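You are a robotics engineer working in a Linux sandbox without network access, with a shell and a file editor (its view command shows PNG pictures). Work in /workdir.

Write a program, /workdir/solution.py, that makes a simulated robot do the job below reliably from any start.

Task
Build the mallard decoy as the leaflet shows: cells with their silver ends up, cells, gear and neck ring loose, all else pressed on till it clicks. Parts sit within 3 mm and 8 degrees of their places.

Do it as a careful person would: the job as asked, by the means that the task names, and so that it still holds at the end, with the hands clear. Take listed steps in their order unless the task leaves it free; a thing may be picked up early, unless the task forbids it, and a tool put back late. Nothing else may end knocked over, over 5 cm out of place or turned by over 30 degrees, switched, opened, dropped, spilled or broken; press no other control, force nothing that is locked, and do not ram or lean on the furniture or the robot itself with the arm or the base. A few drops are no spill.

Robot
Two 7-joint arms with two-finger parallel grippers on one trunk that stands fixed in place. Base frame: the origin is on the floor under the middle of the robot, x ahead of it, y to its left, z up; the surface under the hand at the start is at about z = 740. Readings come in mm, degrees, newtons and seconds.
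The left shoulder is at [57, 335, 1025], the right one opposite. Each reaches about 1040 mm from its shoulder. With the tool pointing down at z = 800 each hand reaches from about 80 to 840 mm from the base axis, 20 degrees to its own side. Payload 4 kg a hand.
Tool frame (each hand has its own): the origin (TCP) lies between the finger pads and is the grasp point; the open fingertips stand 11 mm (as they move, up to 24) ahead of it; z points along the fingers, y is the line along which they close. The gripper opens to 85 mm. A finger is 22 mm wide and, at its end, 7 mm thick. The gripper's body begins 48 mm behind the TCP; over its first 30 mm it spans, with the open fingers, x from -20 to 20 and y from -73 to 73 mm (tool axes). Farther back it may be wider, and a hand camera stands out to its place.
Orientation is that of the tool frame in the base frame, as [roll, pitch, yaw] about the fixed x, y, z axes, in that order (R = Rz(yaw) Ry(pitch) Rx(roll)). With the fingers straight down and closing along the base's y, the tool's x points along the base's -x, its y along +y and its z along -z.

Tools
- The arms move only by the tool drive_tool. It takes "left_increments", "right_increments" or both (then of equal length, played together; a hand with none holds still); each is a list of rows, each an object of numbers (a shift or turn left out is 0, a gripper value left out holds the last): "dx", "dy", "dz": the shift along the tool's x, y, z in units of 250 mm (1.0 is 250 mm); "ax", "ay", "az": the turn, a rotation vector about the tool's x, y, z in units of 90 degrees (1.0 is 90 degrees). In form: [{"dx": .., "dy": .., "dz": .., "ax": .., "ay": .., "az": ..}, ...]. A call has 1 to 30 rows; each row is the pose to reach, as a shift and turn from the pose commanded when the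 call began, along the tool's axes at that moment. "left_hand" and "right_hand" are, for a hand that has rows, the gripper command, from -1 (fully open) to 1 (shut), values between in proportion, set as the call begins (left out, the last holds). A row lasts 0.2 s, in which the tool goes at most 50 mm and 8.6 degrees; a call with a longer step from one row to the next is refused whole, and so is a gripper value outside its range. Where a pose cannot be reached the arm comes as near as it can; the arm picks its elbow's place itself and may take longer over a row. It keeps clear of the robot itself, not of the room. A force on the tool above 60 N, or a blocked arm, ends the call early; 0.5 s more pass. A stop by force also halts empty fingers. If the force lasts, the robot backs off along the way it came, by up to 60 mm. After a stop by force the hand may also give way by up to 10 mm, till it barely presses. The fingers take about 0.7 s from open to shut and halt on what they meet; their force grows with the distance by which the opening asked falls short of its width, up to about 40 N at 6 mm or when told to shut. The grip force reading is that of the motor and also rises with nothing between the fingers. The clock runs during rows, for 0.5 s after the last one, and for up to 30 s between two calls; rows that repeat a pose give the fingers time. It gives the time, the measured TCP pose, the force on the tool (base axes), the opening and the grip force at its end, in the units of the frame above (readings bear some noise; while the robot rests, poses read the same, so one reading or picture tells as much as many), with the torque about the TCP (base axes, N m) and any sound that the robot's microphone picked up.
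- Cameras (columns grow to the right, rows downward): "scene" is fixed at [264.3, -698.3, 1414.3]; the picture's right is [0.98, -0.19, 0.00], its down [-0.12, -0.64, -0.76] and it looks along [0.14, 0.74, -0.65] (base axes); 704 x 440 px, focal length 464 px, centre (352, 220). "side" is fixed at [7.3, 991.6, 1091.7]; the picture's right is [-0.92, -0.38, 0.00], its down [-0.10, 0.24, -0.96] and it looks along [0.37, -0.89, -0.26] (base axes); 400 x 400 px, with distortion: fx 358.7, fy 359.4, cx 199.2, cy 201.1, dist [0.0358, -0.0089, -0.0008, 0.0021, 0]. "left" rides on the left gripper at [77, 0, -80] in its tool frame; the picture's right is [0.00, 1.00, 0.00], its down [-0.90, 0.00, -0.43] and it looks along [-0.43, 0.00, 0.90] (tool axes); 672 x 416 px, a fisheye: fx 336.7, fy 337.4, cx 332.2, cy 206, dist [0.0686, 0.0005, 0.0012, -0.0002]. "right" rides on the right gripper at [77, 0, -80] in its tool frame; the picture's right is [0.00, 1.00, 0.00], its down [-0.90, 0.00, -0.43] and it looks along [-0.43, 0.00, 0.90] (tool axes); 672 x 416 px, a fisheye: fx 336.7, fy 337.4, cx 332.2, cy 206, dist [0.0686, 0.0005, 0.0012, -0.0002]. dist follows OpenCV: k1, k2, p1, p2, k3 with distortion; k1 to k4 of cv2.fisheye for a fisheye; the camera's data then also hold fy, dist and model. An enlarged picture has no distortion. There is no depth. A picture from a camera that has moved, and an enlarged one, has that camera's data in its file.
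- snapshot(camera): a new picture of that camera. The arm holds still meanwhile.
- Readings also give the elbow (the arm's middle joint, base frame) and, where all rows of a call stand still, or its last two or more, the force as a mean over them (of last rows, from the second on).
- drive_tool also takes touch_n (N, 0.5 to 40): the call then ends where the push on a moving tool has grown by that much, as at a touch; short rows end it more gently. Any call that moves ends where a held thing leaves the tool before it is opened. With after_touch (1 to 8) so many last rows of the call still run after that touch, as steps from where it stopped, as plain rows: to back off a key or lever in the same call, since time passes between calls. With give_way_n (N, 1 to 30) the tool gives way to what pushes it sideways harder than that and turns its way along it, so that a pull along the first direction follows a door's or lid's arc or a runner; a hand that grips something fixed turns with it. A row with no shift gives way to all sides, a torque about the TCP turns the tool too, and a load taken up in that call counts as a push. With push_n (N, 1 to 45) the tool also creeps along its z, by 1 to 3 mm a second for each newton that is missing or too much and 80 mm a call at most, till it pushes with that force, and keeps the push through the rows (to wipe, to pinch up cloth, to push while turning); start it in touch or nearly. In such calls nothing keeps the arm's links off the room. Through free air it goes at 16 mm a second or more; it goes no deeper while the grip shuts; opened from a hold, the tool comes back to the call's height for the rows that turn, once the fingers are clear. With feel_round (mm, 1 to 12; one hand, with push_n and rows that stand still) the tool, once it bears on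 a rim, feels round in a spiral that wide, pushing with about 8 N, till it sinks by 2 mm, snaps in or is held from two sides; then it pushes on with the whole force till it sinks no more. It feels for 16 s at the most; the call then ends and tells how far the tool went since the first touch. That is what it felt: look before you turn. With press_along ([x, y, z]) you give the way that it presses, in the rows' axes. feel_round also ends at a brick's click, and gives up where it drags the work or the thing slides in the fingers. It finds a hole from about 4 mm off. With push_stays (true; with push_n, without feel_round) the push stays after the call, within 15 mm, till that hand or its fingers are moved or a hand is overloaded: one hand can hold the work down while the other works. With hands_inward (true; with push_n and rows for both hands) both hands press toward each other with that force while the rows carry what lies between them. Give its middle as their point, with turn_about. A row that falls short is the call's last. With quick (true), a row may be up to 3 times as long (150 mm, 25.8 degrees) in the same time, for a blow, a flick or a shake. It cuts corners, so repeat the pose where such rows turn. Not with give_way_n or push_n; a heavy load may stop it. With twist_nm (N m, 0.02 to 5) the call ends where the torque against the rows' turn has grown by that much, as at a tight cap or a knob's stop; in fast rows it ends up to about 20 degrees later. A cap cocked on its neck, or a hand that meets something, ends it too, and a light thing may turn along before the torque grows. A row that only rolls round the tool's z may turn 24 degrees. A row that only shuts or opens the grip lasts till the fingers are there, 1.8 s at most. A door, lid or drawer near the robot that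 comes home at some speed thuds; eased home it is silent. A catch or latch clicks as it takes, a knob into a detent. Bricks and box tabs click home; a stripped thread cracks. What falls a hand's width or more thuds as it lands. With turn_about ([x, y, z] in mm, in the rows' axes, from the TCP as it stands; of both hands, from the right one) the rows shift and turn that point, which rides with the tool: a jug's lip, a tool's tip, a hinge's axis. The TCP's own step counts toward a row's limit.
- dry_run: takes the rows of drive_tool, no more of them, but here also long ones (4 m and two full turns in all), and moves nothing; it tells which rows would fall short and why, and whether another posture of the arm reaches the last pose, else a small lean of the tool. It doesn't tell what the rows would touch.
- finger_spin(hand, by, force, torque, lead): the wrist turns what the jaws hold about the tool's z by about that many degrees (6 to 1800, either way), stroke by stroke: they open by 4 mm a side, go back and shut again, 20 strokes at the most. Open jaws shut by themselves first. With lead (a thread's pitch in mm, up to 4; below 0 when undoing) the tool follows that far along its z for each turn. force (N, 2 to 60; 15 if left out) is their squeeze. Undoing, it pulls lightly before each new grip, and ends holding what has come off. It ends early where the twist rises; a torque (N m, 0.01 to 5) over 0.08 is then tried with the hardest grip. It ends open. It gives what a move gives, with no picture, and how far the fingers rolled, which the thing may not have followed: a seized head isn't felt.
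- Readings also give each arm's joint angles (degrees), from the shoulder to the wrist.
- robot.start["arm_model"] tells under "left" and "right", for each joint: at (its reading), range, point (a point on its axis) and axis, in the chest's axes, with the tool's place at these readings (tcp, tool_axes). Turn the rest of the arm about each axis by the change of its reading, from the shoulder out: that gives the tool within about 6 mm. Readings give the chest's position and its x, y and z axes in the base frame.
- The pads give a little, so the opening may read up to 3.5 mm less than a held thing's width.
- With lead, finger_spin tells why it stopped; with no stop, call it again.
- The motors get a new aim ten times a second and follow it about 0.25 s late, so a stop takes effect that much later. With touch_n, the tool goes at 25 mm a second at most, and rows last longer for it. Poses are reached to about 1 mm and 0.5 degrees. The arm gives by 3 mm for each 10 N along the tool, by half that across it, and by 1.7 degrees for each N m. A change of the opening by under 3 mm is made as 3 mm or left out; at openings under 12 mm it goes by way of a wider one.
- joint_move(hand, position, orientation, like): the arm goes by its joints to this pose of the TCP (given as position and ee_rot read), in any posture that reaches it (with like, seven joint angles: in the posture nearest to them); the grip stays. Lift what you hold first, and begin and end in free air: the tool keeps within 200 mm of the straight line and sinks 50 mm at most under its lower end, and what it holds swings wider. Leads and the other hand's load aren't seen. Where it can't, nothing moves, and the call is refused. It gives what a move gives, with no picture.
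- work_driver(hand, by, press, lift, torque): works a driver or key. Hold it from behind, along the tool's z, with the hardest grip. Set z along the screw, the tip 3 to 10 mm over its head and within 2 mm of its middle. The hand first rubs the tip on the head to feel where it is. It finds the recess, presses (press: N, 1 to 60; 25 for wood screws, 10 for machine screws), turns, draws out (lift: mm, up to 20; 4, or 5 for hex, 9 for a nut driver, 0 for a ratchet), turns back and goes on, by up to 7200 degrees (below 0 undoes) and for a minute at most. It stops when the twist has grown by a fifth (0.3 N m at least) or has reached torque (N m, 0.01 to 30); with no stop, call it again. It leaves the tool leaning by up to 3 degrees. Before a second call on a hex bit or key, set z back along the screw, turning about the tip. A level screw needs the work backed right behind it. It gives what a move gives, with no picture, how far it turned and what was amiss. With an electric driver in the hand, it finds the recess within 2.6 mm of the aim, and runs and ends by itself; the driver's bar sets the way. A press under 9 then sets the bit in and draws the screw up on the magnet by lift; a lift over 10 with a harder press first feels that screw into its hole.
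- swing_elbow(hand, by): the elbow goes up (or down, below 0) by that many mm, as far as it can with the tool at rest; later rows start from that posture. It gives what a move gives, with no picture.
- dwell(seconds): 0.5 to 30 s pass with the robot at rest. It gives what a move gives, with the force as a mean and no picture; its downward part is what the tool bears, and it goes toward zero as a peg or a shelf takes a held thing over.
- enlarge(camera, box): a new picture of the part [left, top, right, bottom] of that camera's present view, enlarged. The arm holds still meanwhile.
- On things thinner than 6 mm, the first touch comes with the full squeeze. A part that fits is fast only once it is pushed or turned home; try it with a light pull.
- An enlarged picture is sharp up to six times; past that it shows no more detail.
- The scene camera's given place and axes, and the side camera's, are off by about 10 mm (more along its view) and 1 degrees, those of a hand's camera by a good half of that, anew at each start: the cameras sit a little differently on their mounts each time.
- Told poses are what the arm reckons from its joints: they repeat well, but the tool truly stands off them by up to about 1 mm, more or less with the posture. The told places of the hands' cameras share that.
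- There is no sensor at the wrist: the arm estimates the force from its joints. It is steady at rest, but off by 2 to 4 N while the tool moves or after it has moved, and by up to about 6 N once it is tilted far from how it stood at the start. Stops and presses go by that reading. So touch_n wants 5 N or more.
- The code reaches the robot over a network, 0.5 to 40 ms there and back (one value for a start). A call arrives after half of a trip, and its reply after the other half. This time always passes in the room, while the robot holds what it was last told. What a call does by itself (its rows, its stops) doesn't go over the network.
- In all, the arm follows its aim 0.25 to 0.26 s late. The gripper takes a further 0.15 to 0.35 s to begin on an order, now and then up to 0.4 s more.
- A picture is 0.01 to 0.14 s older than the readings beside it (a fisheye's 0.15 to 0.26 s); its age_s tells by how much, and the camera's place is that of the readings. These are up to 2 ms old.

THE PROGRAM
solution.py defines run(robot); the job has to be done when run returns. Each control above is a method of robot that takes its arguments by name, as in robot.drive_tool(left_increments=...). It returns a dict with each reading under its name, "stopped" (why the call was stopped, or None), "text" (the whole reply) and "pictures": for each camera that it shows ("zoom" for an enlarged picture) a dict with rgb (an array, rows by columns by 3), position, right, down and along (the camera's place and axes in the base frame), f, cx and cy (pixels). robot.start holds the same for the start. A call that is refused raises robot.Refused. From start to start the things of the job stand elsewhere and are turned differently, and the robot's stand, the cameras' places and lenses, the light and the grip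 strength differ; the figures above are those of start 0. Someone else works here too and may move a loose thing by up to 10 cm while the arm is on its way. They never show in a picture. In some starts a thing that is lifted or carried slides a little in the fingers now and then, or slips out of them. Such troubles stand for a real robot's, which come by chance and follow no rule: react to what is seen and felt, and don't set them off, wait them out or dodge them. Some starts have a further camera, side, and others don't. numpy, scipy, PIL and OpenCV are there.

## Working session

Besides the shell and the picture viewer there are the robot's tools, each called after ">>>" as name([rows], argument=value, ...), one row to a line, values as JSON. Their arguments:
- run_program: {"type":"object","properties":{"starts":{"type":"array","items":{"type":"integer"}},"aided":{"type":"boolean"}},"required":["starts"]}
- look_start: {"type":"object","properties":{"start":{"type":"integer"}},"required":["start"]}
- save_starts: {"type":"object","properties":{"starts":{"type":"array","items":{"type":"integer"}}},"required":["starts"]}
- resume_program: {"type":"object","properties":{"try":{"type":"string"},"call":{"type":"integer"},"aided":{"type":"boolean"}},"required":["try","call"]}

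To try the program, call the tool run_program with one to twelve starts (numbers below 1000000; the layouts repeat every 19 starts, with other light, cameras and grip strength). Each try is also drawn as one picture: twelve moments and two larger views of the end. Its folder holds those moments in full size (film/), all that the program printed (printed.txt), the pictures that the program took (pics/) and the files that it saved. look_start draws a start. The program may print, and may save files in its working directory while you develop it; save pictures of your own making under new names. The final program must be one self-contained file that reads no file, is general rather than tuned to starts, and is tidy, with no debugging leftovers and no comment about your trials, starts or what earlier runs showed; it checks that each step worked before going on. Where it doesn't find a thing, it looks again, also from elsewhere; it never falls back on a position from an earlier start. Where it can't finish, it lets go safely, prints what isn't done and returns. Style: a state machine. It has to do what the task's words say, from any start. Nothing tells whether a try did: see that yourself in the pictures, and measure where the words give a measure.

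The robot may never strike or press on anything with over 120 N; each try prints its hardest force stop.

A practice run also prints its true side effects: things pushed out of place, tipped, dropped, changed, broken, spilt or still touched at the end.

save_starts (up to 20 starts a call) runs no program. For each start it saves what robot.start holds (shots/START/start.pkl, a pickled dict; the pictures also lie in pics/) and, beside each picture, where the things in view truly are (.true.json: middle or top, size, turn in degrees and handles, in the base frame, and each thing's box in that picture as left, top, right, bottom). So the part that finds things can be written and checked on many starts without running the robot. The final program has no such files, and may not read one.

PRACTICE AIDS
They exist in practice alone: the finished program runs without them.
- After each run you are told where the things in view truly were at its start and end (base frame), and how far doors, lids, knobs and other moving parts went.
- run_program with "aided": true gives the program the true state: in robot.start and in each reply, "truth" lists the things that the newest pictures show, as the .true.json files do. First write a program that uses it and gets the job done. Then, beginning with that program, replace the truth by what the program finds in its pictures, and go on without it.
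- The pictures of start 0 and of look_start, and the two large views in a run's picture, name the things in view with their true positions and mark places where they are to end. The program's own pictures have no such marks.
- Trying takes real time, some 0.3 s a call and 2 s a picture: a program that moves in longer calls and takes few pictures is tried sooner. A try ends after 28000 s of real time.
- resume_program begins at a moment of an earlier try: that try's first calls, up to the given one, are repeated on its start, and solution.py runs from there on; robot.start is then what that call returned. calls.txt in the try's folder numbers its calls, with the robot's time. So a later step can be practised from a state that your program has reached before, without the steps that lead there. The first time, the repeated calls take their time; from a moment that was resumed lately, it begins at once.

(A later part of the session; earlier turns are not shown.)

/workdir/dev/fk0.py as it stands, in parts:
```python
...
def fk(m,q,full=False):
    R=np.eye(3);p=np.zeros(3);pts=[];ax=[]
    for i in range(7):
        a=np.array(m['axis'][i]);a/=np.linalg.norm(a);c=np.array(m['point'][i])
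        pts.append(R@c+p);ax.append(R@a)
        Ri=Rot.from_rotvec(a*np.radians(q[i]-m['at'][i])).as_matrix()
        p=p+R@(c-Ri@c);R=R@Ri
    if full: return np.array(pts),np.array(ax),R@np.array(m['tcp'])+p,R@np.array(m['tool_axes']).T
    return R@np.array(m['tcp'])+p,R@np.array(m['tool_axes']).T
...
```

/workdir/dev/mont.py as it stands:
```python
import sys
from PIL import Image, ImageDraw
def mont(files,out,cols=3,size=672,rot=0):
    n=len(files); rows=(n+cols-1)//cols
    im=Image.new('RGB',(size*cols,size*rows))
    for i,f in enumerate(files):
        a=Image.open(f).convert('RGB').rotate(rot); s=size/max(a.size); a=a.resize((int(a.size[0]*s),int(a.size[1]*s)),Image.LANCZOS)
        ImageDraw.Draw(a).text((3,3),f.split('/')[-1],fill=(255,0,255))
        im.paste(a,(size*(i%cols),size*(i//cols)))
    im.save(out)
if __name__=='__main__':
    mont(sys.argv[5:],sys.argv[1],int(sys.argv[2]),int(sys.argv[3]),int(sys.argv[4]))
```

View /workdir/view/a.png

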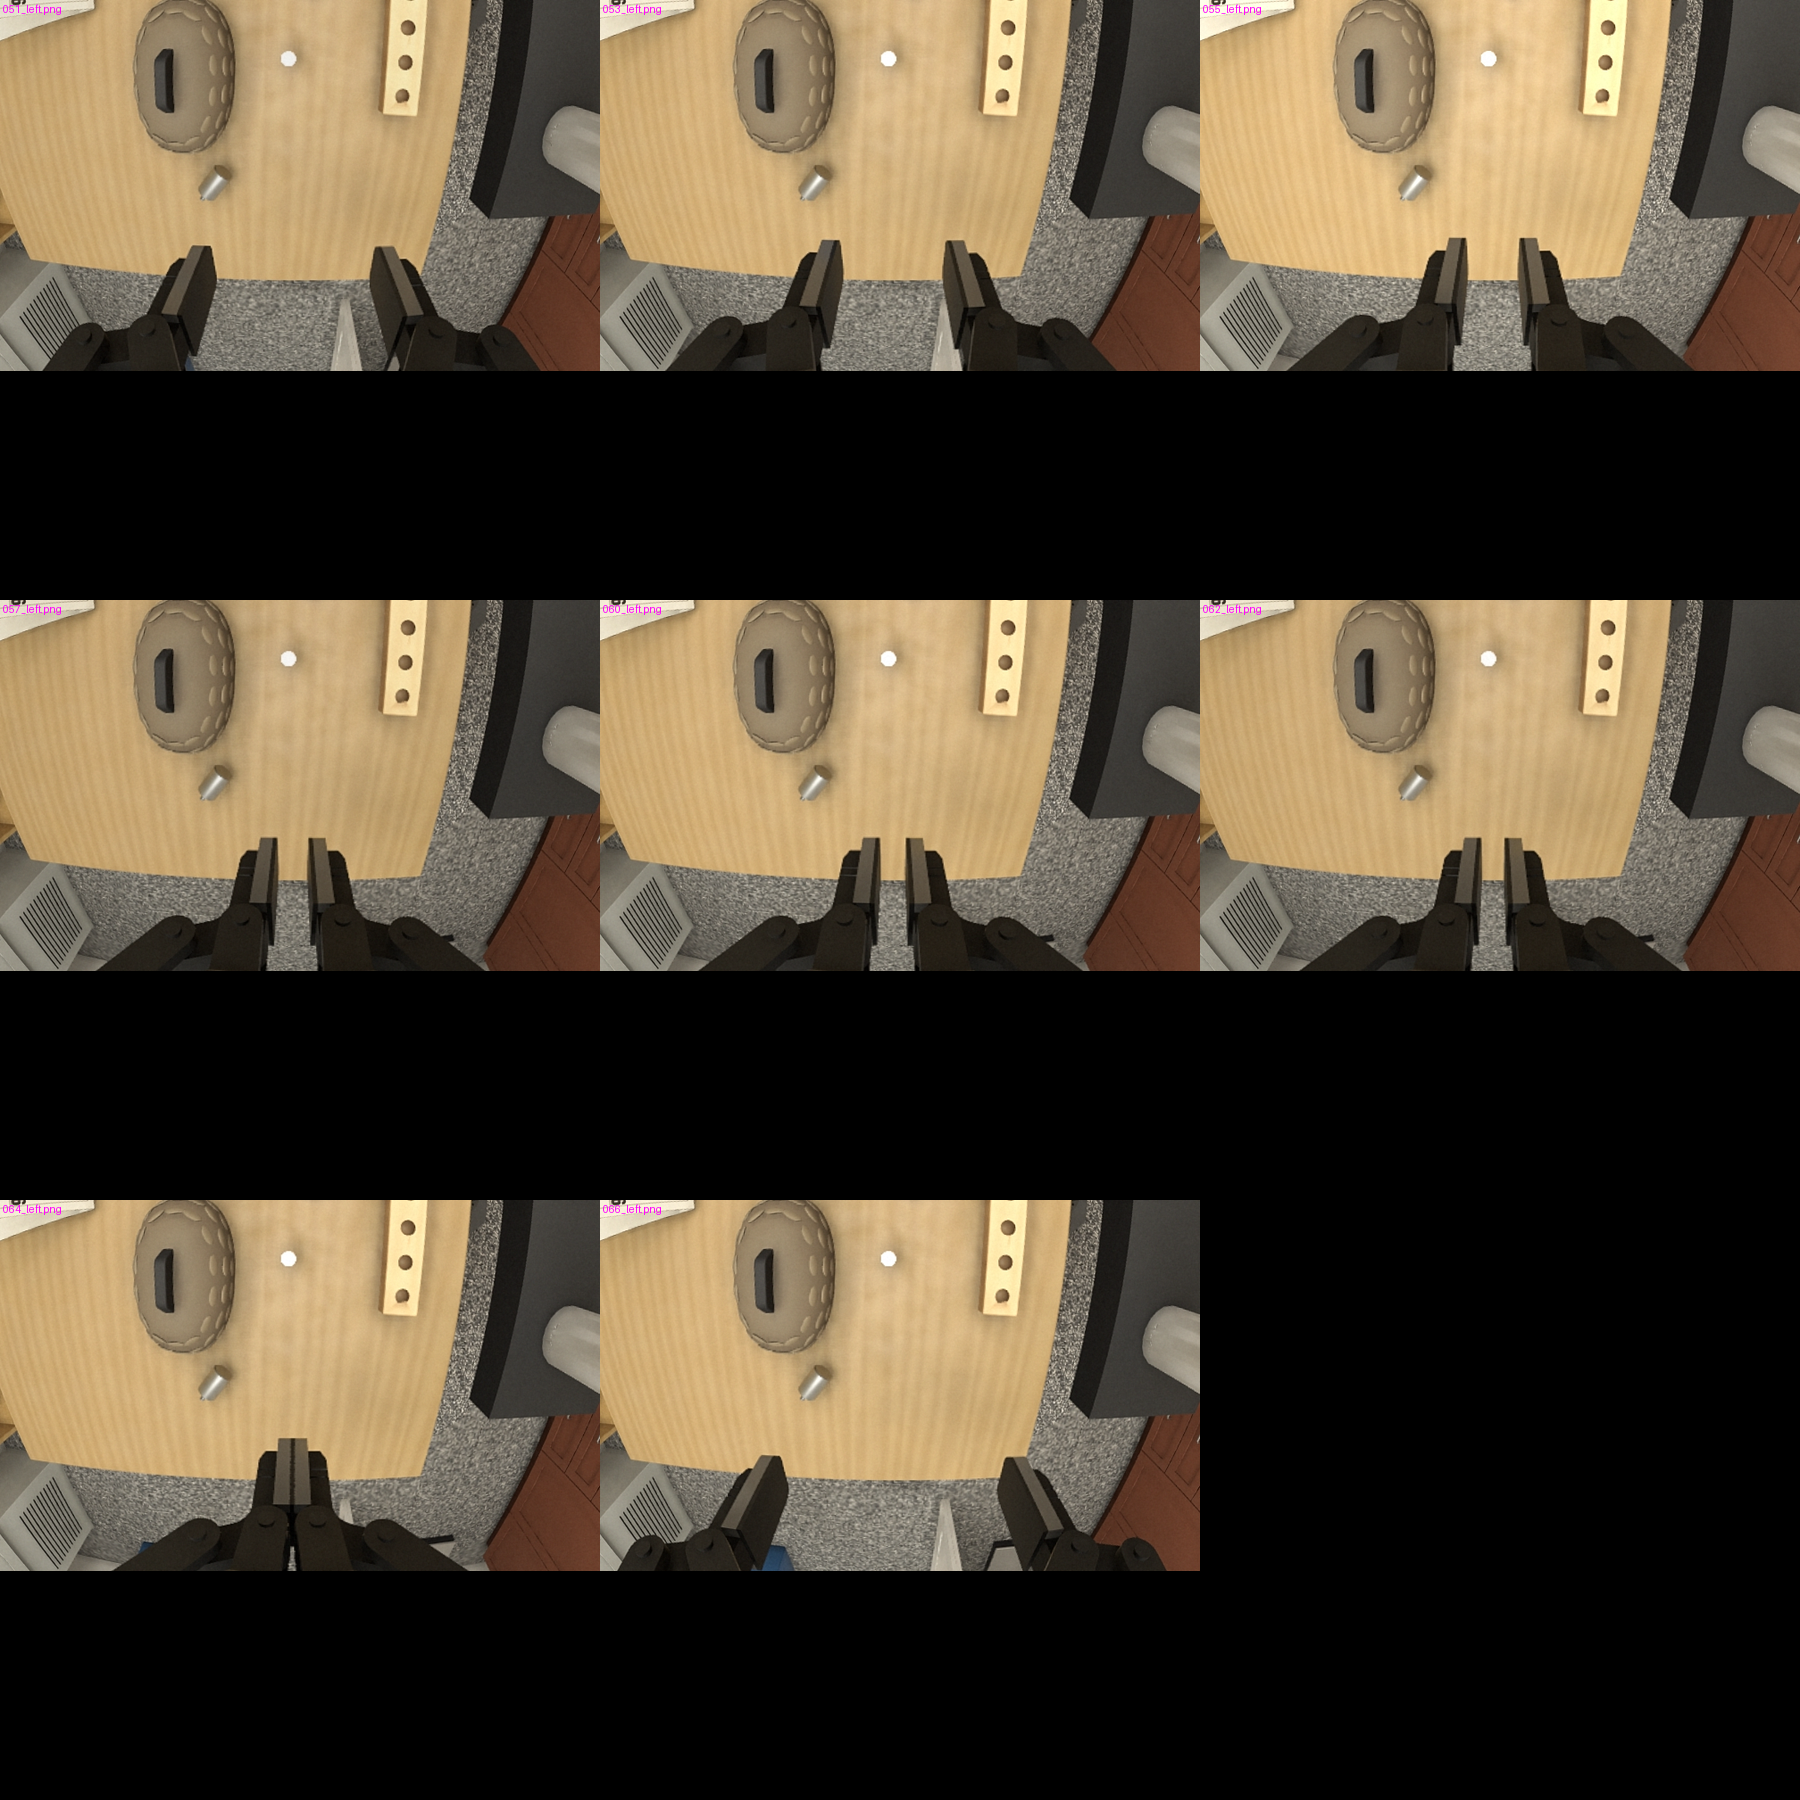

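```bash
mkdir -p /workdir/src; cd /workdir; cat > src/10_math.py <<'E'
import math

import cv2
import numpy as np
from scipy import ndimage
from scipy.spatial import ConvexHull
from scipy.spatial.transform import Rotation

# ----------------------------------------------------------------------------
# Rigid transforms (mm, degrees)
# ----------------------------------------------------------------------------

X, Y, Z = np.eye(3)
HANDS = ("left", "right")
TABLE_Z = 740.0


def unit(v):
    v = np.asarray(v, float)
    return v / np.maximum(np.linalg.norm(v, axis=-1, keepdims=True), 1e-12)


def pose(rotation=np.eye(3), position=(0.0, 0.0, 0.0)):
    t = np.eye(4)
    t[:3, :3] = rotation
    t[:3, 3] = position
    return t


def shift(x=0.0, y=0.0, z=0.0):
    return pose(position=(x, y, z))


def turn(axis, degrees):
    return pose(cv2.Rodrigues(unit(axis) * math.radians(degrees))[0])


def frame(y_axis, z_axis, position=(0.0, 0.0, 0.0)):
    """The frame with this z axis whose y axis is as near to y_axis as can be."""
    z_axis = unit(z_axis)
    x_axis = unit(np.cross(y_axis, z_axis))
    return pose(np.column_stack([x_axis, np.cross(z_axis, x_axis), z_axis]), position)


def inverse(t):
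    return pose(t[:3, :3].T, -t[:3, :3].T @ t[:3, 3])


def apply(t, points):
    return np.asarray(points, float) @ t[:3, :3].T + t[:3, 3]


def to_step(t):
    """A transform as six numbers: its shift and its rotation vector in degrees."""
    return np.r_[t[:3, 3], Rotation.from_matrix(t[:3, :3]).as_rotvec(degrees=True)]


def from_step(step):
    return pose(cv2.Rodrigues(np.radians(np.asarray(step[3:], float)))[0], step[:3])


def gap(a, b):
    """The distance and the angle between two poses."""
    step = to_step(inverse(a) @ b)
    return np.linalg.norm(step[:3]), np.linalg.norm(step[3:])


def angle_between(a, b):
    return math.degrees(math.acos(np.clip(unit(a) @ unit(b), -1.0, 1.0)))


def heading(v):
    return math.degrees(math.atan2(v[1], v[0]))


def wrap(degrees):
    return (degrees + 180.0) % 360.0 - 180.0


E
cat > src/20_kin.py <<'E'
# ----------------------------------------------------------------------------
# Kinematics of one arm (shoulder - elbow - wrist), for many postures at once
# ----------------------------------------------------------------------------


def rotations(axis, radians):
    k = np.cross(np.eye(3), axis)
    radians = np.asarray(radians)[..., None, None]
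    return np.eye(3) + np.sin(radians) * k + (1.0 - np.cos(radians)) * (k @ k)


class Kinematics:
    SWIVELS = (0, -20, 20, -40, 40, -60, 60)
    MARGIN = np.array([10.0, 10.0, 10.0, 6.0, 10.0, 7.0, 8.0])
    MIN_ELBOW_BEND = 20.0

    def __init__(self, model, chest):
        self.limits = np.array(model["range"], float)
        self.axes = unit(model["axis"])
        self.points = apply(chest, model["point"])
        self.axes = self.axes @ chest[:3, :3].T
        self.tool = chest @ pose(np.array(model["tool_axes"]).T, model["tcp"])
        tools, points, axes = self.forward(-np.array([model["at"]], float))
        u, _, vt = np.linalg.svd(tools[0, :3, :3])
        self.tool, self.points, self.axes = pose(u @ vt, tools[0, :3, 3]), points[0], axes[0]
        self.signs = np.sign([a[2 - i % 2] for i, a in enumerate(self.axes)])
        self.shoulder = np.r_[self.points[0, :2], self.points[1, 2]]
        self.upper = self.points[3, 2] - self.points[1, 2]
        self.lower = self.points[5, 2] - self.points[3, 2]
        self.hand_length = self.tool[2, 3] - self.points[5, 2]

    def forward(self, q):
        """Tool poses, joint points and joint axes for rows of joint angles."""
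        rot = np.tile(np.eye(3), (len(q), 1, 1))
        pos = np.zeros((len(q), 3))
        points, axes = [], []
        for i, (point, axis) in enumerate(zip(self.points, self.axes)):
            points.append(rot @ point + pos)
            axes.append(rot @ axis)
            rot = rot @ rotations(axis, np.radians(q[:, i]))
            pos = points[-1] - rot @ point
        tools = np.tile(np.eye(4), (len(q), 1, 1))
        tools[:, :3, :3] = rot @ self.tool[:3, :3]
        tools[:, :3, 3] = rot @ self.tool[:3, 3] + pos
        return tools, np.stack(points, 1), np.stack(axes, 1)

    def follow(self, q, targets, rounds=4):
        """The postures near q that reach the targets, and whether they do."""
        for i in range(rounds + 1):
            tools, points, axes = self.forward(q)
            miss = targets[:, :3, 3] - tools[:, :3, 3]
            twist = np.cross(tools[:, :3, :3], targets[:, :3, :3], axis=1).sum(2) / 2
            error = np.concatenate([miss, 300.0 * twist], 1)
            if i == rounds:
                break
            jac = np.concatenate([np.cross(axes, tools[:, None, :3, 3] - points), 300.0 * axes], 2)
            normal = jac.transpose(0, 2, 1) @ jac + 25.0 * np.eye(6)
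            q = q + np.degrees(jac @ np.linalg.solve(normal, error[..., None]))[..., 0]
        return q, np.linalg.norm(error, axis=1) < 1.5

    def slack(self, q):
        """Degrees left to the nearest joint limit, less the safety margin."""
        room = np.minimum(q - self.limits[:, 0], self.limits[:, 1] - q) - self.MARGIN
        return np.minimum(room.min(-1), q[..., 3] - self.MIN_ELBOW_BEND)

    def solve(self, targets):
        """Postures [target, swivel, joint] with the elbow up, and their costs (inf: none)."""
        targets = np.asarray(targets).reshape(-1, 4, 4)
        count = len(self.SWIVELS)
        goals = np.repeat(targets, count, 0)
        swivel = np.radians(np.tile(self.SWIVELS, len(targets)))[:, None]
        span = goals[:, :3, 3] - self.hand_length * goals[:, :3, 2] - self.shoulder
        reach = np.linalg.norm(span, axis=1, keepdims=True)
        line = span / reach
        lift = np.arccos(np.clip((self.upper ** 2 + reach ** 2 - self.lower ** 2)
                                 / (2 * self.upper * reach), -1.0, 0.999))
        side = unit(np.cross(Z, line))
        up = np.cross(line, side)
        upper = line * np.cos(lift) + np.sin(lift) * (up * np.cos(swivel) + side * np.sin(swivel))
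        lower = unit(span - self.upper * upper)
        lean = np.where((upper[:, :2] * line[:, :2]).sum(1) < 0, -1.0, 1.0)
        a1 = np.arctan2(lean * upper[:, 1], lean * upper[:, 0])
        a2 = lean * np.arccos(np.clip(upper[:, 2], -1.0, 1.0))
        rot = rotations(Z, a1) @ rotations(Y, a2)
        local = np.einsum("nji,nj->ni", rot, lower)
        a3, a4 = np.arctan2(local[:, 1], local[:, 0]), np.arccos(np.clip(local[:, 2], -1.0, 1.0))
        rot = rot @ rotations(Z, a3) @ rotations(Y, a4)
        wrist = rot.transpose(0, 2, 1) @ goals[:, :3, :3] @ self.tool[:3, :3].T
        bend = np.where(wrist[:, 0, 2] < -0.5 * np.abs(wrist[:, 1, 2]), -1.0, 1.0)
        a5 = np.arctan2(bend * wrist[:, 1, 2], bend * wrist[:, 0, 2])
        a6 = bend * np.arccos(np.clip(wrist[:, 2, 2], -1.0, 1.0))
        a7 = np.arctan2(bend * wrist[:, 2, 1], -bend * wrist[:, 2, 0])
        q = np.degrees(np.stack([a1, a2, a3, a4, a5, a6, a7], 1)) * self.signs
        q, reached = self.follow(q, goals)
        slack = self.slack(q)
        cost = (np.abs(np.degrees(swivel[:, 0])) / 40.0) ** 2 + (q[:, 2] / 110.0) ** 2
        cost += np.maximum(0.0, 15.0 - slack) / 10.0 + np.maximum(0.0, 20.0 - np.abs(q[:, 5])) / 8.0
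        cost[~reached | (slack < 0.0)] = np.inf
        return q.reshape(-1, count, 7), cost.reshape(-1, count)


E
cat > dev/common.py <<'E'
import glob, pickle, json, time, os, sys
def load_src(upto=99):
    ns={}
    for f in sorted(glob.glob('/workdir/src/*.py')):
        if int(os.path.basename(f)[:2])<=upto:
            exec(compile(open(f).read(),f,'exec'),ns)
    return ns
E
cat > dev/t_kin.py <<'E'
from common import *
globals().update(load_src())
np.set_printoptions(precision=1,suppress=True,linewidth=200)
d=pickle.load(open('/workdir/shots/3/start.pkl','rb'))
for h in HANDS:
    k=Kinematics(d['arm_model'][h],pose(np.array(d['chest axes']).T,d['chest position']))
    print(k.signs,k.shoulder,k.upper,k.lower,k.hand_length)
    T=pose(Rotation.from_euler('xyz',d[h+'_ee_rot'],degrees=True).as_matrix(),d[h+'_position'])
    q,c=k.solve(T);print(np.c_[q[0],c[0]],d[h+'_joint angles'])
k=Kinematics(d['arm_model']['left'],pose(np.array(d['chest axes']).T,d['chest position']))
for z in (770,860,1000):
  for tilt in (0,20,45,-20,-45):
    Ts=[shift(x,335,z)@turn(Y,-tilt)@turn(X,180) for x in range(150,1000,25)]
    t=time.time();q,c=k.solve(Ts)
    ok=np.isfinite(c.min(1));xs=np.arange(150,1000,25)[ok]
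    print(z,tilt,xs.min()-60,xs.max()-60,len(xs),round(time.time()-t,3))
E
cd dev; python3 t_kin.py
```

```text
[-1.  1.  1.  1.  1.  1.  1.] [  60.1  330.1 1024.9] 420.7524850799459 314.35111054576737 309.5000204387293
[[ 41.2  14.    0.   73.6  -0.   92.4 138.7   0. ]
 [ 75.8  16.8  49.7  74.9 -12.8  94.  151.7   0.5]
 [  8.8  19.9 -49.2  72.4  15.   94.1 124.8   0.4]
 [ 89.1  25.5  79.   75.3 -25.3  98.6 164.6   2.8]
 [ -1.3  29.3 -76.   72.1  28.8  98.9 112.1   1.9]
 [ 90.6  36.1  97.9  75.3 -37.5 106.5 176.8   inf]
 [ -2.1  39.1 -93.6  72.   40.9 106.1 100.9   4.1]] [39.9, 14.1, -1.7, 73.5, 0.4, 92.5, 138.4]
[ 1.  1. -1.  1. -1.  1. -1.] [  60.3 -329.9 1024.9] 420.74417704977486 314.3070242075805 309.50057756505385
[[  -3.7   12.2    0.1   89.4   -0.    78.3 -176.1    inf]
 [ -43.3   19.8  -55.2   88.1   16.4   80.6  167.1    inf]
 [  38.5   16.2   56.3   90.8  -13.7   80.2 -160.9    1.4]
 [ -52.7   31.   -79.7   87.8   30.6   86.5  152.7    1.6]
 [  50.9   27.1   83.9   91.1  -27.1   86.2 -145.7    1.6]
 [ -52.7   42.4  -95.5   87.8   42.5   95.2  140.1    3. ]
 [  51.    39.6  100.5   91.1  -39.1   95.8 -132.1    3.2]] [50.1, 25.2, 80.6, 91.0, -25.0, 85.0, -148.1]
770 0 265 715 19 0.006
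770 20 390 815 18 0.006
770 45 490 915 18 0.006
770 -20 165 615 19 0.006
770 -45 90 465 16 0.005
860 0 240 690 19 0.006
860 20 365 815 19 0.006
860 45 490 915 18 0.005
860 -20 140 590 19 0.005
860 -45 90 440 15 0.005
1000 0 90 665 24 0.006
1000 20 190 765 24 0.005
1000 45 415 915 21 0.005
1000 -20 90 515 18 0.005
1000 -45 90 315 10 0.005
```

```bash
cd /workdir; cat > dev/t_mount.py <<'E'
from common import *
globals().update(load_src())
np.set_printoptions(precision=2,suppress=True,linewidth=200)
for s in range(0,19,3):
  d=pickle.load(open(f'/workdir/shots/{s}/start.pkl','rb'))
  for h in HANDS:
    m=d['arm_model'][h];T=pose(np.array(m['tool_axes']).T,d[h+'_position']);p=d['pictures'][h]
    C=pose(np.array([p['right'],p['down'],p['along']]).T,p['position'])
    M=inverse(T)@C
    print(s,h,M[:3,3],(M[:3,2]*100),(M[:3,0]*100),p['f'],p['fy'],p['cx'],p['cy'],p['dist']*100,p['rgb'].shape)
E
cd dev; python3 t_mount.py; cd ..
cat > dev/exp_lib.py <<'E'
import pickle
np.set_printoptions(precision=2,suppress=True,linewidth=200)
MOUNT = pose(np.array([[0,1,0],[-0.9035,0,-0.4285],[-0.4285,0,0.9035]]).T, [77,0,-80])
DOWN = turn(X,180)
class XArm:
    def __init__(s, robot, h):
        s.r=robot; s.h=h; d=robot.start
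        s.kin=Kinematics(d['arm_model'][h],pose(np.array(d['chest axes']).T,d['chest position']))
        s.upd(d); s.aim=s.T.copy(); s.cam=dict(d['pictures'][h])
    def upd(s,r,tag=None):
        h=s.h; s.last=r
        s.T=pose(Rotation.from_euler('xyz',r[h+'_ee_rot'],degrees=True).as_matrix(),r[h+'_position']); s.q=np.array(r[h+'_joint angles'])
        if tag: print(tag,h,r['clock'],r[h+'_position'],'err',to_step(inverse(s.aim)@s.T),'F',r[h+'_contact_force'],'w',r[h+'_gripper_width'],r[h+'_grip_force'],r['stopped'],{k:v for k,v in r.items() if not(k.startswith(('left_','right_','chest','left joints','right joints')) or k in('text','truth','pictures','clock','stopped'))} or '')
    def jm(s,T):
        q,c=s.kin.solve(T); c=c[0]+np.abs(q[0]-s.q).max(1)/200
        if not np.isfinite(c.min()): print('no IK',T[:3,3]); return False
        q=q[0,c.argmin()]
        try: r=s.r.joint_move(hand=s.h,position=T[:3,3].tolist(),orientation=Rotation.from_matrix(T[:3,:3]).as_euler('xyz',degrees=True).tolist(),like=q.tolist())
        except s.r.Refused as e: print('REFUSED',e,s.q,q); return False
        s.aim=T.copy(); s.upd(r,'jm'); print('    dq',s.q-q); return True
    def go(s,T,step=20,grip=None,hold=0,tag='go',**kw):
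        d=to_step(inverse(s.aim)@T); n=max(1,math.ceil(np.linalg.norm(d[:3])/step),math.ceil(np.linalg.norm(d[3:])/8))
        rows=[dict(zip(('dx','dy','dz','ax','ay','az'),map(float,d*min(i,n)/n/[250,250,250,90,90,90]))) for i in range(1,n+1+hold)]
        a={s.h+'_increments':rows}
        if grip is not None: a[s.h+'_hand']=float(np.clip(1-grip/42.5,-1,1))
        r=s.r.drive_tool(**a,**kw); s.aim=T.copy(); s.upd(r,tag)
        if r['stopped'] or 'push_n' in kw: s.aim=s.T.copy()
        return r
    def grip(s,w): return s.go(s.aim,grip=w,tag='grip')
    def zoom(s,P,rad,name):
        C=s.T@MOUNT; x,y,z=apply(inverse(C),P); c=s.cam
        r=np.hypot(x,y); th=np.arctan2(r,z); k=c['dist']; td=th*(1+k[0]*th**2+k[1]*th**4)/max(r,1e-9)
        u,v=c['cx']+c['f']*x*td,c['cy']+c['fy']*y*td; w=rad/np.linalg.norm([x,y,z])*c['f']
        box=[int(max(0,u-w)),int(max(0,v-w)),int(min(672,u+w)),int(min(416,v+w))]
        r=s.r.enlarge(camera=s.h,box=box); p=r['pictures']['zoom']
        cv2.imwrite(name+'.png',p['rgb'][...,::-1]); pickle.dump(dict(p,T=s.T,box=box,truth=r.get('truth'),hand=s.h,width=s.last[s.h+'_gripper_width']),open(name+'.pkl','wb'))
    def look(s,P,along,dist,right=None):
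        best=None
        for roll in ([0] if right is not None else range(0,360,15)):
            C=frame(np.cross(along,right) if right is not None else (np.cross(along,Y) if abs(unit(along)[1])<.9 else np.cross(along,X)),along,np.asarray(P)-unit(along)*dist)@turn(Z,roll)
            T=C@inverse(MOUNT); q,c=s.kin.solve(T); c=(c[0]+np.abs(q[0]-s.q).max(1)/200).min()+2*T[2,2]
            if best is None or c<best[0]: best=(c,T)
        return s.jm(best[1])
def truth_of(r):
    tr={}
    for t in r['truth']: tr.setdefault(t['name'],t)
    return tr
E
cat > dev/exp1.py <<'E'
def run(robot):
    L,R=XArm(robot,'left'),XArm(robot,'right'); tr=truth_of(robot.start)
    # gripper of the left hand seen by the right camera
    show=shift(470,90,1080)@frame(X,unit([0,-1,-0.25]))
    R.jm(shift(450,-350,1100)@DOWN)
    L.jm(shift(470,130,1080)@turn(Z,90)@DOWN)
    R.look([470,130,1120],[0,1,-0.1],330)
    for w in (85,40,14,0):
        L.grip(w); R.zoom([470,130,1110],90,f'grip_a{w}')
    R.zoom([470,130,1200],190,'grip_a_all')
    L.jm(shift(470,130,1080)@DOWN); L.grip(40)
    R.zoom([470,130,1110],90,f'grip_b');R.zoom([470,130,1200],190,'grip_b_all')
    R.jm(shift(450,-350,1100)@DOWN)
    def inspect(A,B,name,off,zt,opening,yaw_off,rad):
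        t=tr[name]; P=shift(*t['centre'][:2],740)@turn(Z,t['yaw'])
        best=None
        for fl in (0,180):
            G=P@shift(*off,zt)@turn(Z,yaw_off+fl)@DOWN; c=A.kin.solve(G)[1].min()
            if best is None or c<best[0]: best=(c,G)
        G=best[1]; A.jm(shift(z=200)@G); A.grip(opening); A.go(G); A.grip(0); A.go(shift(z=200)@G)
        nm=name.split()[-1] if 'wing'!=name.split()[-1] else name.split()[0]
        A.zoom(apply(A.T,[0,0,20]),rad,nm+'_held')
        sg=1 if A is L else -1
        S=shift(520,sg*130,1080)@turn(X,-sg*75)@DOWN
        A.jm(S); Pp=apply(S,[0,0,zt])
        B.look(Pp,-S[:3,2],240+rad*.5); B.zoom(Pp,rad,nm+'_under0')
        B.look(Pp,-S[:3,2]+[0.5,0,0],240+rad*.5); B.zoom(Pp,rad,nm+'_under1')
        B.jm(shift(450,-sg*380,1100)@DOWN)
        A.jm(shift(z=200)@G); A.go(shift(z=0.5)@G); A.grip(opening); A.go(shift(z=250)@G)
    inspect(L,R,'yellow cell lid',(0,0),24,66,90,45)
    inspect(L,R,'decoy back',(0,0),80,30,0,100)
    L.jm(shift(450,380,1100)@DOWN)
    inspect(R,L,'decoy tail',(22,0),28,50,0,50)
    inspect(R,L,'left decoy wing',(0,-64),28,40,90,40)
E
cat src/10* src/20* dev/exp_lib.py dev/exp1.py > solution.py
```

```text
0 left [ 76.34  -0.55 -78.56] [-43.02  -0.04  90.26] [  0.01 100.     0.05] 336.7 337.4 332.2 206.0 [ 6.86  0.05  0.12 -0.02] (416, 672, 3)
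0 right [ 77.05   0.62 -79.85] [-43.02  -0.02  90.27] [ -0.   100.     0.02] 336.7 337.4 332.2 206.0 [ 6.86  0.05  0.12 -0.02] (416, 672, 3)
3 left [ 77.81  -0.03 -78.69] [-43.05   0.04  90.26] [  0.11 100.     0.  ] 336.7 337.4 332.2 206.0 [ 6.86  0.05  0.12 -0.02] (416, 672, 3)
3 right [ 76.17  -0.39 -79.92] [-43.06   0.    90.25] [  0.09 100.     0.04] 336.7 337.4 332.2 206.0 [ 6.86  0.05  0.12 -0.02] (416, 672, 3)
6 left [ 75.7   -0.14 -78.4 ] [-43.04   0.    90.27] [  0.05 100.     0.02] 336.7 337.4 332.2 206.0 [ 6.86  0.05  0.12 -0.02] (416, 672, 3)
6 right [ 77.77   0.29 -79.73] [-43.04   0.03  90.27] [  0.07 100.    -0.  ] 336.7 337.4 332.2 206.0 [ 6.86  0.05  0.12 -0.02] (416, 672, 3)
9 left [ 76.11   0.18 -78.79] [-43.04  -0.03  90.27] [  0.1  100.     0.08] 336.7 337.4 332.2 206.0 [ 6.86  0.05  0.12 -0.02] (416, 672, 3)
9 right [ 77.44   0.01 -79.76] [-43.03   0.01  90.26] [  0.12 100.     0.05] 336.7 337.4 332.2 206.0 [ 6.86  0.05  0.12 -0.02] (416, 672, 3)
12 left [ 77.69  -0.45 -78.61] [-43.07   0.04  90.26] [  0.06 100.    -0.02] 336.7 337.4 332.2 206.0 [ 6.86  0.05  0.12 -0.02] (416, 672, 3)
12 right [ 76.22  -0.08 -79.58] [-43.03   0.01  90.27] [  0.07 100.     0.03] 336.7 337.4 332.2 206.0 [ 6.86  0.05  0.12 -0.02] (416, 672, 3)
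15 left [ 77.09  -0.81 -78.62] [-43.07   0.04  90.25] [  0.06 100.    -0.02] 336.7 337.4 332.2 206.0 [ 6.86  0.05  0.12 -0.02] (416, 672, 3)
15 right [ 76.79   0.41 -79.71] [-43.08   0.07  90.25] [  0.02 100.    -0.06] 336.7 337.4 332.2 206.0 [ 6.86  0.05  0.12 -0.02] (416, 672, 3)
18 left [ 77.02   0.72 -78.78] [-42.9    0.14  90.33] [  0.08 100.    -0.11] 336.7 337.4 332.2 206.0 [ 6.86  0.05  0.12 -0.02] (416, 672, 3)
18 right [ 76.72  -0.57 -79.68] [-42.9    0.13  90.34] [  0.08 100.    -0.1 ] 336.7 337.4 332.2 206.0 [ 6.86  0.05  0.12 -0.02] (416, 672, 3)
```

>>> run_program(starts=[3], aided=true)

```text
start 3: the program ran to its end; ended at 203 s after 82 calls; force stops 0; side effects: none; picture: runs/006_start3/film.png
truly, at the start (base frame, mm): decoy hull middle [480.0, -31.0, 802.0], turned -90.0 degrees; orange cell middle [323.0, 69.0, 765.0], turned 105.0 degrees; orange cell middle [603.0, 104.0, 765.0], turned -73.0 degrees; orange cell middle [297.0, -28.0, 765.0], turned 176.0 degrees; orange cell middle [455.0, 259.0, 765.0], turned 82.0 degrees; red drive gear middle [341.0, -8.0, 744.0], turned -174.0 degrees; white neck ring middle [300.0, -141.0, 744.0], turned 17.0 degrees; yellow cell lid middle [430.0, 157.0, 746.0], turned 25.0 degrees; wing motor middle [549.0, 406.0, 753.0], turned 49.0 degrees; blue receiver middle [534.0, 138.0, 748.0], turned 111.0 degrees; decoy back middle [571.0, 275.0, 776.0], turned -95.0 degrees; green drake head middle [481.0, -424.0, 757.0], turned -161.0 degrees; decoy tail middle [344.0, -514.0, 755.0], turned -72.0 degrees; left decoy wing middle [440.0, -260.0, 750.0], turned -126.0 degrees; right decoy wing middle [604.0, -298.0, 750.0], turned 15.0 degrees; drilled block middle [335.0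, 240.0, 751.0], turned -90.0 degrees
truly, at the end (base frame, mm): decoy hull middle [480.0, -31.0, 802.0], turned -90.0 degrees; orange cell middle [323.0, 69.0, 765.0], turned 105.0 degrees; orange cell middle [603.0, 104.0, 765.0], turned -73.0 degrees; orange cell middle [297.0, -28.0, 765.0], turned 176.0 degrees; orange cell middle [455.0, 259.0, 765.0], turned 82.0 degrees; red drive gear middle [341.0, -8.0, 744.0], turned -174.0 degrees; white neck ring middle [300.0, -141.0, 744.0], turned 17.0 degrees; yellow cell lid middle [430.0, 157.0, 746.0], turned 25.0 degrees; wing motor middle [549.0, 406.0, 753.0], turned 49.0 degrees; blue receiver middle [534.0, 138.0, 748.0], turned 111.0 degrees; decoy back middle [566.0, 281.0, 776.0], turned -95.0 degrees; green drake head middle [481.0, -424.0, 757.0], turned -161.0 degrees; decoy tail middle [343.0, -514.0, 755.0], turned -72.0 degrees; left decoy wing middle [443.0, -258.0, 750.0], turned -126.0 degrees; right decoy wing middle [604.0, -298.0, 750.0], turned 15.0 degrees; drilled block middle [335.0, 240.0, 751.0], turned -90.0 degrees
152.5 [450.0, 380.0, 1100.0] err [ 0.   0.   0.  -0.  -0.2 -0.2] F [0.6, -2.4, -0.6] w 29.9 0.1 None 
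    dq [ 0.62  0.13  0.75 -0.24 -0.08  0.3   0.01]
jm right 153.2 [350.4, -534.8, 968.0] err [ 0.24 -0.34  0.    0.2   0.1  -0.  ] F [0.8, -1.8, -0.6] w 34.0 41.3 None 
    dq [-1.22  0.2  -1.58 -0.19  0.42  0.2  -0.54]
go right 155.8 [350.4, -534.5, 768.8] err [ 0.53 -0.25 -0.3   0.2   0.1  -0.  ] F [2.8, -2.3, -0.5] w 34.0 41.3 None 
grip right 156.9 [350.3, -534.5, 768.7] err [ 0.56 -0.34 -0.2   0.2   0.1  -0.  ] F [2.9, -1.8, -0.6] w 50.4 0.1 None 
go right 160.0 [350.4, -534.5, 1018.0] err [ 0.53 -0.25  0.    0.1  -0.   -0.  ] F [2.8, -1.0, -0.4] w 50.4 0.1 None 
jm right 163.0 [387.5, -222.0, 968.1] err [ 0.81 -0.12 -0.1   0.1  -0.   -0.2 ] F [1.2, -2.5, 0.9] w 50.4 0.0 None 
    dq [-1.59  0.11 -2.09 -0.08  0.52  0.08 -0.47]
grip right 164.1 [388.3, -222.2, 968.2] err [ 0.04  0.19 -0.2   0.1  -0.   -0.2 ] F [1.1, -2.2, 1.0] w 40.5 0.1 None 
go right 166.7 [388.4, -222.0, 767.2] err [ 0.08  0.41  0.8   0.2  -0.   -0.2 ] F [1.4, 0.7, -0.4] w 40.5 0.1 None 
grip right 167.8 [388.0, -221.8, 768.4] err [ 0.52  0.34 -0.4   0.2  -0.   -0.2 ] F [1.7, 1.1, -0.5] w 23.9 41.8 None 
go right 170.3 [387.8, -222.6, 969.1] err [ 0.21 -0.43 -1.1   0.1  -0.   -0.2 ] F [2.1, -2.1, -0.8] w 23.9 42.1 None 
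jm right 176.9 [519.8, -130.3, 1080.1] err [-0.2  -0.02 -0.32 -0.1   0.07  0.12] F [2.9, 0.0, -4.5] w 23.9 42.2 None 
    dq [-0.41 -0.02 -0.54  0.01  0.25 -0.32 -0.23]
jm left 181.7 [519.9, 55.8, 1066.4] err [ 0.42 -0.1  -0.09 -0.   -0.07  0.05] F [-1.1, -0.5, 1.0] w 29.9 0.0 None 
    dq [-0.59  0.04 -0.83  0.1   0.21 -0.4   0.14]
jm left 183.6 [465.8, 46.0, 1064.2] err [ 0.64  0.01  0.1   0.06 -0.07 -0.13] F [1.0, -1.6, 0.3] w 29.9 0.2 None 
    dq [-0.19  0.11 -0.15  0.1  -0.02  0.    0.1 ]
jm left 189.2 [450.1, 379.6, 1100.2] err [ 0.1  0.4 -0.2  0.1  0.   0.1] F [0.1, -0.2, -1.0] w 29.9 0.0 None 
    dq [ 1.52  0.03  1.85 -0.04 -0.28  0.1   0.31]
jm right 195.8 [388.5, -222.3, 967.8] err [-0.18  0.23  0.2   0.3   0.    0.  ] F [1.2, -1.1, -0.7] w 23.9 41.6 None 
    dq [-1.59  0.31 -1.99 -0.38  0.62  0.28 -0.67]
go right 198.4 [389.0, -222.6, 770.4] err [-0.76  0.28 -1.9  -0.1  -1.2  -0.  ] F [-1.5, -0.8, 5.2] w 23.9 41.4 None 
grip right 200.0 [388.9, -222.6, 770.1] err [-0.68  0.22 -1.6  -0.1  -1.2  -0.1 ] F [-0.7, -1.8, 1.4] w 40.0 0.0 None 
go right 203.1 [388.2, -222.5, 1018.6] err [-0.05 -0.11 -0.6  -0.   -0.    0.  ] F [2.6, -1.7, -1.4] w 40.0 0.0 None
```

```bash
cd /workdir; R=runs/006_start3; grep -v dq $R/printed.txt | cut -c1-220 | sed -n '13,50p'; python3 dev/mont.py view/a.png 4 440 0 $R/grip_a85.png $R/grip_a40.png $R/grip_a14.png $R/grip_a_all.png $R/grip_b.png $R/grip_b_all.png $R/lid_held.png $R/back_held.png;  python3 dev/mont.py view/b.png 4 440 0 $R/*_under?.png
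```

```text
go left 51.1 [429.9, 157.1, 764.1] err [ 0.13 -0.05 -0.1   0.2   0.1   0.2 ] F [-0.1, 0.8, 0.8] w 66.0 0.1 None 
grip left 52.9 [430.0, 157.4, 764.3] err [ 0.36  0.17 -0.3   0.2   0.    0.2 ] F [-0.3, 0.9, 0.9] w 48.8 42.0 None 
go left 55.4 [429.7, 157.3, 964.2] err [ 0.4  -0.15 -0.2   0.2   0.1   0.2 ] F [0.6, -1.1, -2.3] w 48.8 41.3 None 
REFUSED it found no way there; nothing moved [  25.9   18.4    1.5  100.2   -0.6   61.6 -139. ] [-12.22  34.46   0.02  97.93 -70.78  88.69  43.79]
jm right 60.3 [519.4, -54.0, 1067.2] err [-0.05  0.6   0.18 -0.    0.23 -0.  ] F [4.2, -0.5, -3.5] w 85.1 0.0 None 
jm right 62.6 [472.0, -46.3, 1059.8] err [-0.77  0.33 -0.11 -0.04 -0.04 -0.09] F [6.2, 0.1, -2.9] w 85.1 0.1 None 
jm right 68.0 [449.9, -379.7, 1100.2] err [-0.1 -0.3 -0.2  0.   0.1 -0.2] F [1.2, -0.4, -0.6] w 85.1 0.1 None 
jm left 68.7 [429.7, 157.4, 964.2] err [ 0.49 -0.1  -0.2   0.2   0.1   0.2 ] F [0.4, -0.1, -1.5] w 48.8 40.9 None 
go left 71.3 [430.0, 156.6, 764.2] err [-0.36 -0.17  0.3   0.2   0.    0.2 ] F [-0.6, -0.1, 1.9] w 48.8 41.5 None 
grip left 72.4 [430.0, 156.6, 764.2] err [-0.36 -0.17  0.3   0.2   0.1   0.2 ] F [-0.3, -0.3, 1.2] w 66.0 0.0 None 
go left 75.5 [429.4, 157.1, 1014.6] err [ 0.34 -0.5  -0.6   0.1   0.    0.2 ] F [-0.6, -2.7, -1.3] w 66.0 0.0 None 
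jm left 78.7 [571.4, 274.9, 1020.2] err [-0.06  0.41 -0.2  -0.1   0.   -0.  ] F [-0.2, -0.9, -0.6] w 66.0 0.1 None 
grip left 80.0 [571.4, 274.8, 1020.1] err [-0.16  0.42 -0.1   0.    0.   -0.1 ] F [-0.8, -0.8, -0.9] w 29.9 0.2 None 
go left 82.5 [579.8, 274.3, 832.5] err [  0.07   8.83 -12.5   -1.8    0.1    0.  ] F [7.9, -0.8, 15.9] w 32.4 6.2 None 
grip left 83.6 [573.1, 275.2, 825.0] err [ 0.38  2.07 -5.   -0.5   0.   -0.  ] F [2.5, 0.1, 8.3] w 23.2 31.3 None 
go left 84.6 [570.6, 275.0, 865.7] err [ -0.03  -0.4  154.3   -0.3    0.    -0.  ] F [1.4, -0.8, -1.6] w 0.0 33.8 stopped in row 3 (left hand): the held thing left the tool; the commanded pose is now the measured one {'s
jm left 92.0 [520.0, 130.5, 1080.0] err [ 0.   -0.13 -0.48 -0.1  -0.05 -0.19] F [0.3, 0.6, -1.7] w 0.0 33.7 None 
jm right 96.5 [520.1, -134.8, 1045.7] err [-0.13 -0.1   0.01 -0.01  0.13  0.11] F [4.3, 0.9, -2.7] w 85.1 0.1 None 
jm right 98.8 [459.1, -123.8, 1038.2] err [ 0.19  0.2   0.2   0.23  0.11 -0.  ] F [4.3, 0.5, -1.9] w 85.1 0.1 None 
jm right 103.6 [450.0, -380.1, 1099.7] err [ 0.   0.1  0.3  0.1  0.1 -0.1] F [1.2, 0.4, -1.5] w 85.1 0.1 None 
jm left 111.1 [571.2, 275.0, 1020.4] err [ 0.02  0.2  -0.4   0.2  -0.2   0.  ] F [1.3, -1.1, -0.9] w 0.0 33.6 None 
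go left 113.6 [576.4, 273.4, 836.6] err [ -1.12   5.52 -16.1   -1.2    0.    -0.  ] F [1.6, -1.3, 27.0] w 0.0 31.8 None 
grip left 115.8 [575.7, 273.5, 836.5] err [ -1.08   4.81 -16.    -1.2   -0.     0.1 ] F [1.2, -1.4, 0.5] w 29.9 0.0 None 
go left 118.9 [570.6, 275.0, 1070.4] err [-0.03 -0.4  -0.4  -0.1   0.1   0.  ] F [1.3, -0.4, -1.5] w 29.9 0.0 None 
jm left 124.5 [450.5, 380.2, 1099.8] err [ 0.5 -0.2  0.2 -0.1  0.3  0. ] F [0.8, -0.1, -0.8] w 29.9 0.1 None 
jm right 132.1 [350.8, -534.9, 968.1] err [ 0.02  0.01 -0.1   0.1  -0.   -0.  ] F [3.3, 1.0, -0.3] w 85.1 0.1 None 
grip right 133.2 [350.8, -534.9, 968.2] err [ 0.02  0.01 -0.2   0.1  -0.   -0.  ] F [3.4, 1.0, -0.3] w 50.4 0.0 None 
go right 135.7 [350.9, -534.7, 767.4] err [ 0.18  0.17  0.6   0.1  -0.   -0.  ] F [1.1, -0.9, -1.0] w 50.4 0.1 None 
grip right 137.3 [350.4, -534.5, 767.6] err [ 0.53 -0.25  0.4   0.2   0.1  -0.  ] F [0.9, -1.2, -1.3] w 34.0 41.5 None 
go right 140.0 [350.5, -534.9, 968.4] err [ 0.11 -0.28 -0.4   0.2   0.1  -0.  ] F [2.0, 0.2, -1.2] w 34.0 41.7 None 
REFUSED it found no way there; nothing moved [-36.6  11.7  -1.5 108.7   0.4  59.8 142.9] [-12.29  34.42   0.04  97.99 -70.75  88.72  43.83]
jm left 144.8 [519.8, 60.8, 1065.5] err [ 0.06 -0.2  -0.33 -0.1   0.13 -0.04] F [-0.9, 0.6, 0.1] w 29.9 0.1 None 
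jm left 147.2 [470.7, 52.9, 1057.6] err [-0.29  0.07 -0.67  0.17 -0.12  0.09] F [1.7, -1.2, -0.5] w 29.9 0.0 None 
jm left 152.5 [450.0, 380.0, 1100.0] err [ 0.   0.   0.  -0.  -0.2 -0.2] F [0.6, -2.4, -0.6] w 29.9 0.1 None 
jm right 153.2 [350.4, -534.8, 968.0] err [ 0.24 -0.34  0.    0.2   0.1  -0.  ] F [0.8, -1.8, -0.6] w 34.0 41.3 None 
go right 155.8 [350.4, -534.5, 768.8] err [ 0.53 -0.25 -0.3   0.2   0.1  -0.  ] F [2.8, -2.3, -0.5] w 34.0 41.3 None 
grip right 156.9 [350.3, -534.5, 768.7] err [ 0.56 -0.34 -0.2   0.2   0.1  -0.  ] F [2.9, -1.8, -0.6] w 50.4 0.1 None 
go right 160.0 [350.4, -534.5, 1018.0] err [ 0.53 -0.25  0.    0.1  -0.   -0.  ] F [2.8, -1.0, -0.4] w 50.4 0.1 None 
```

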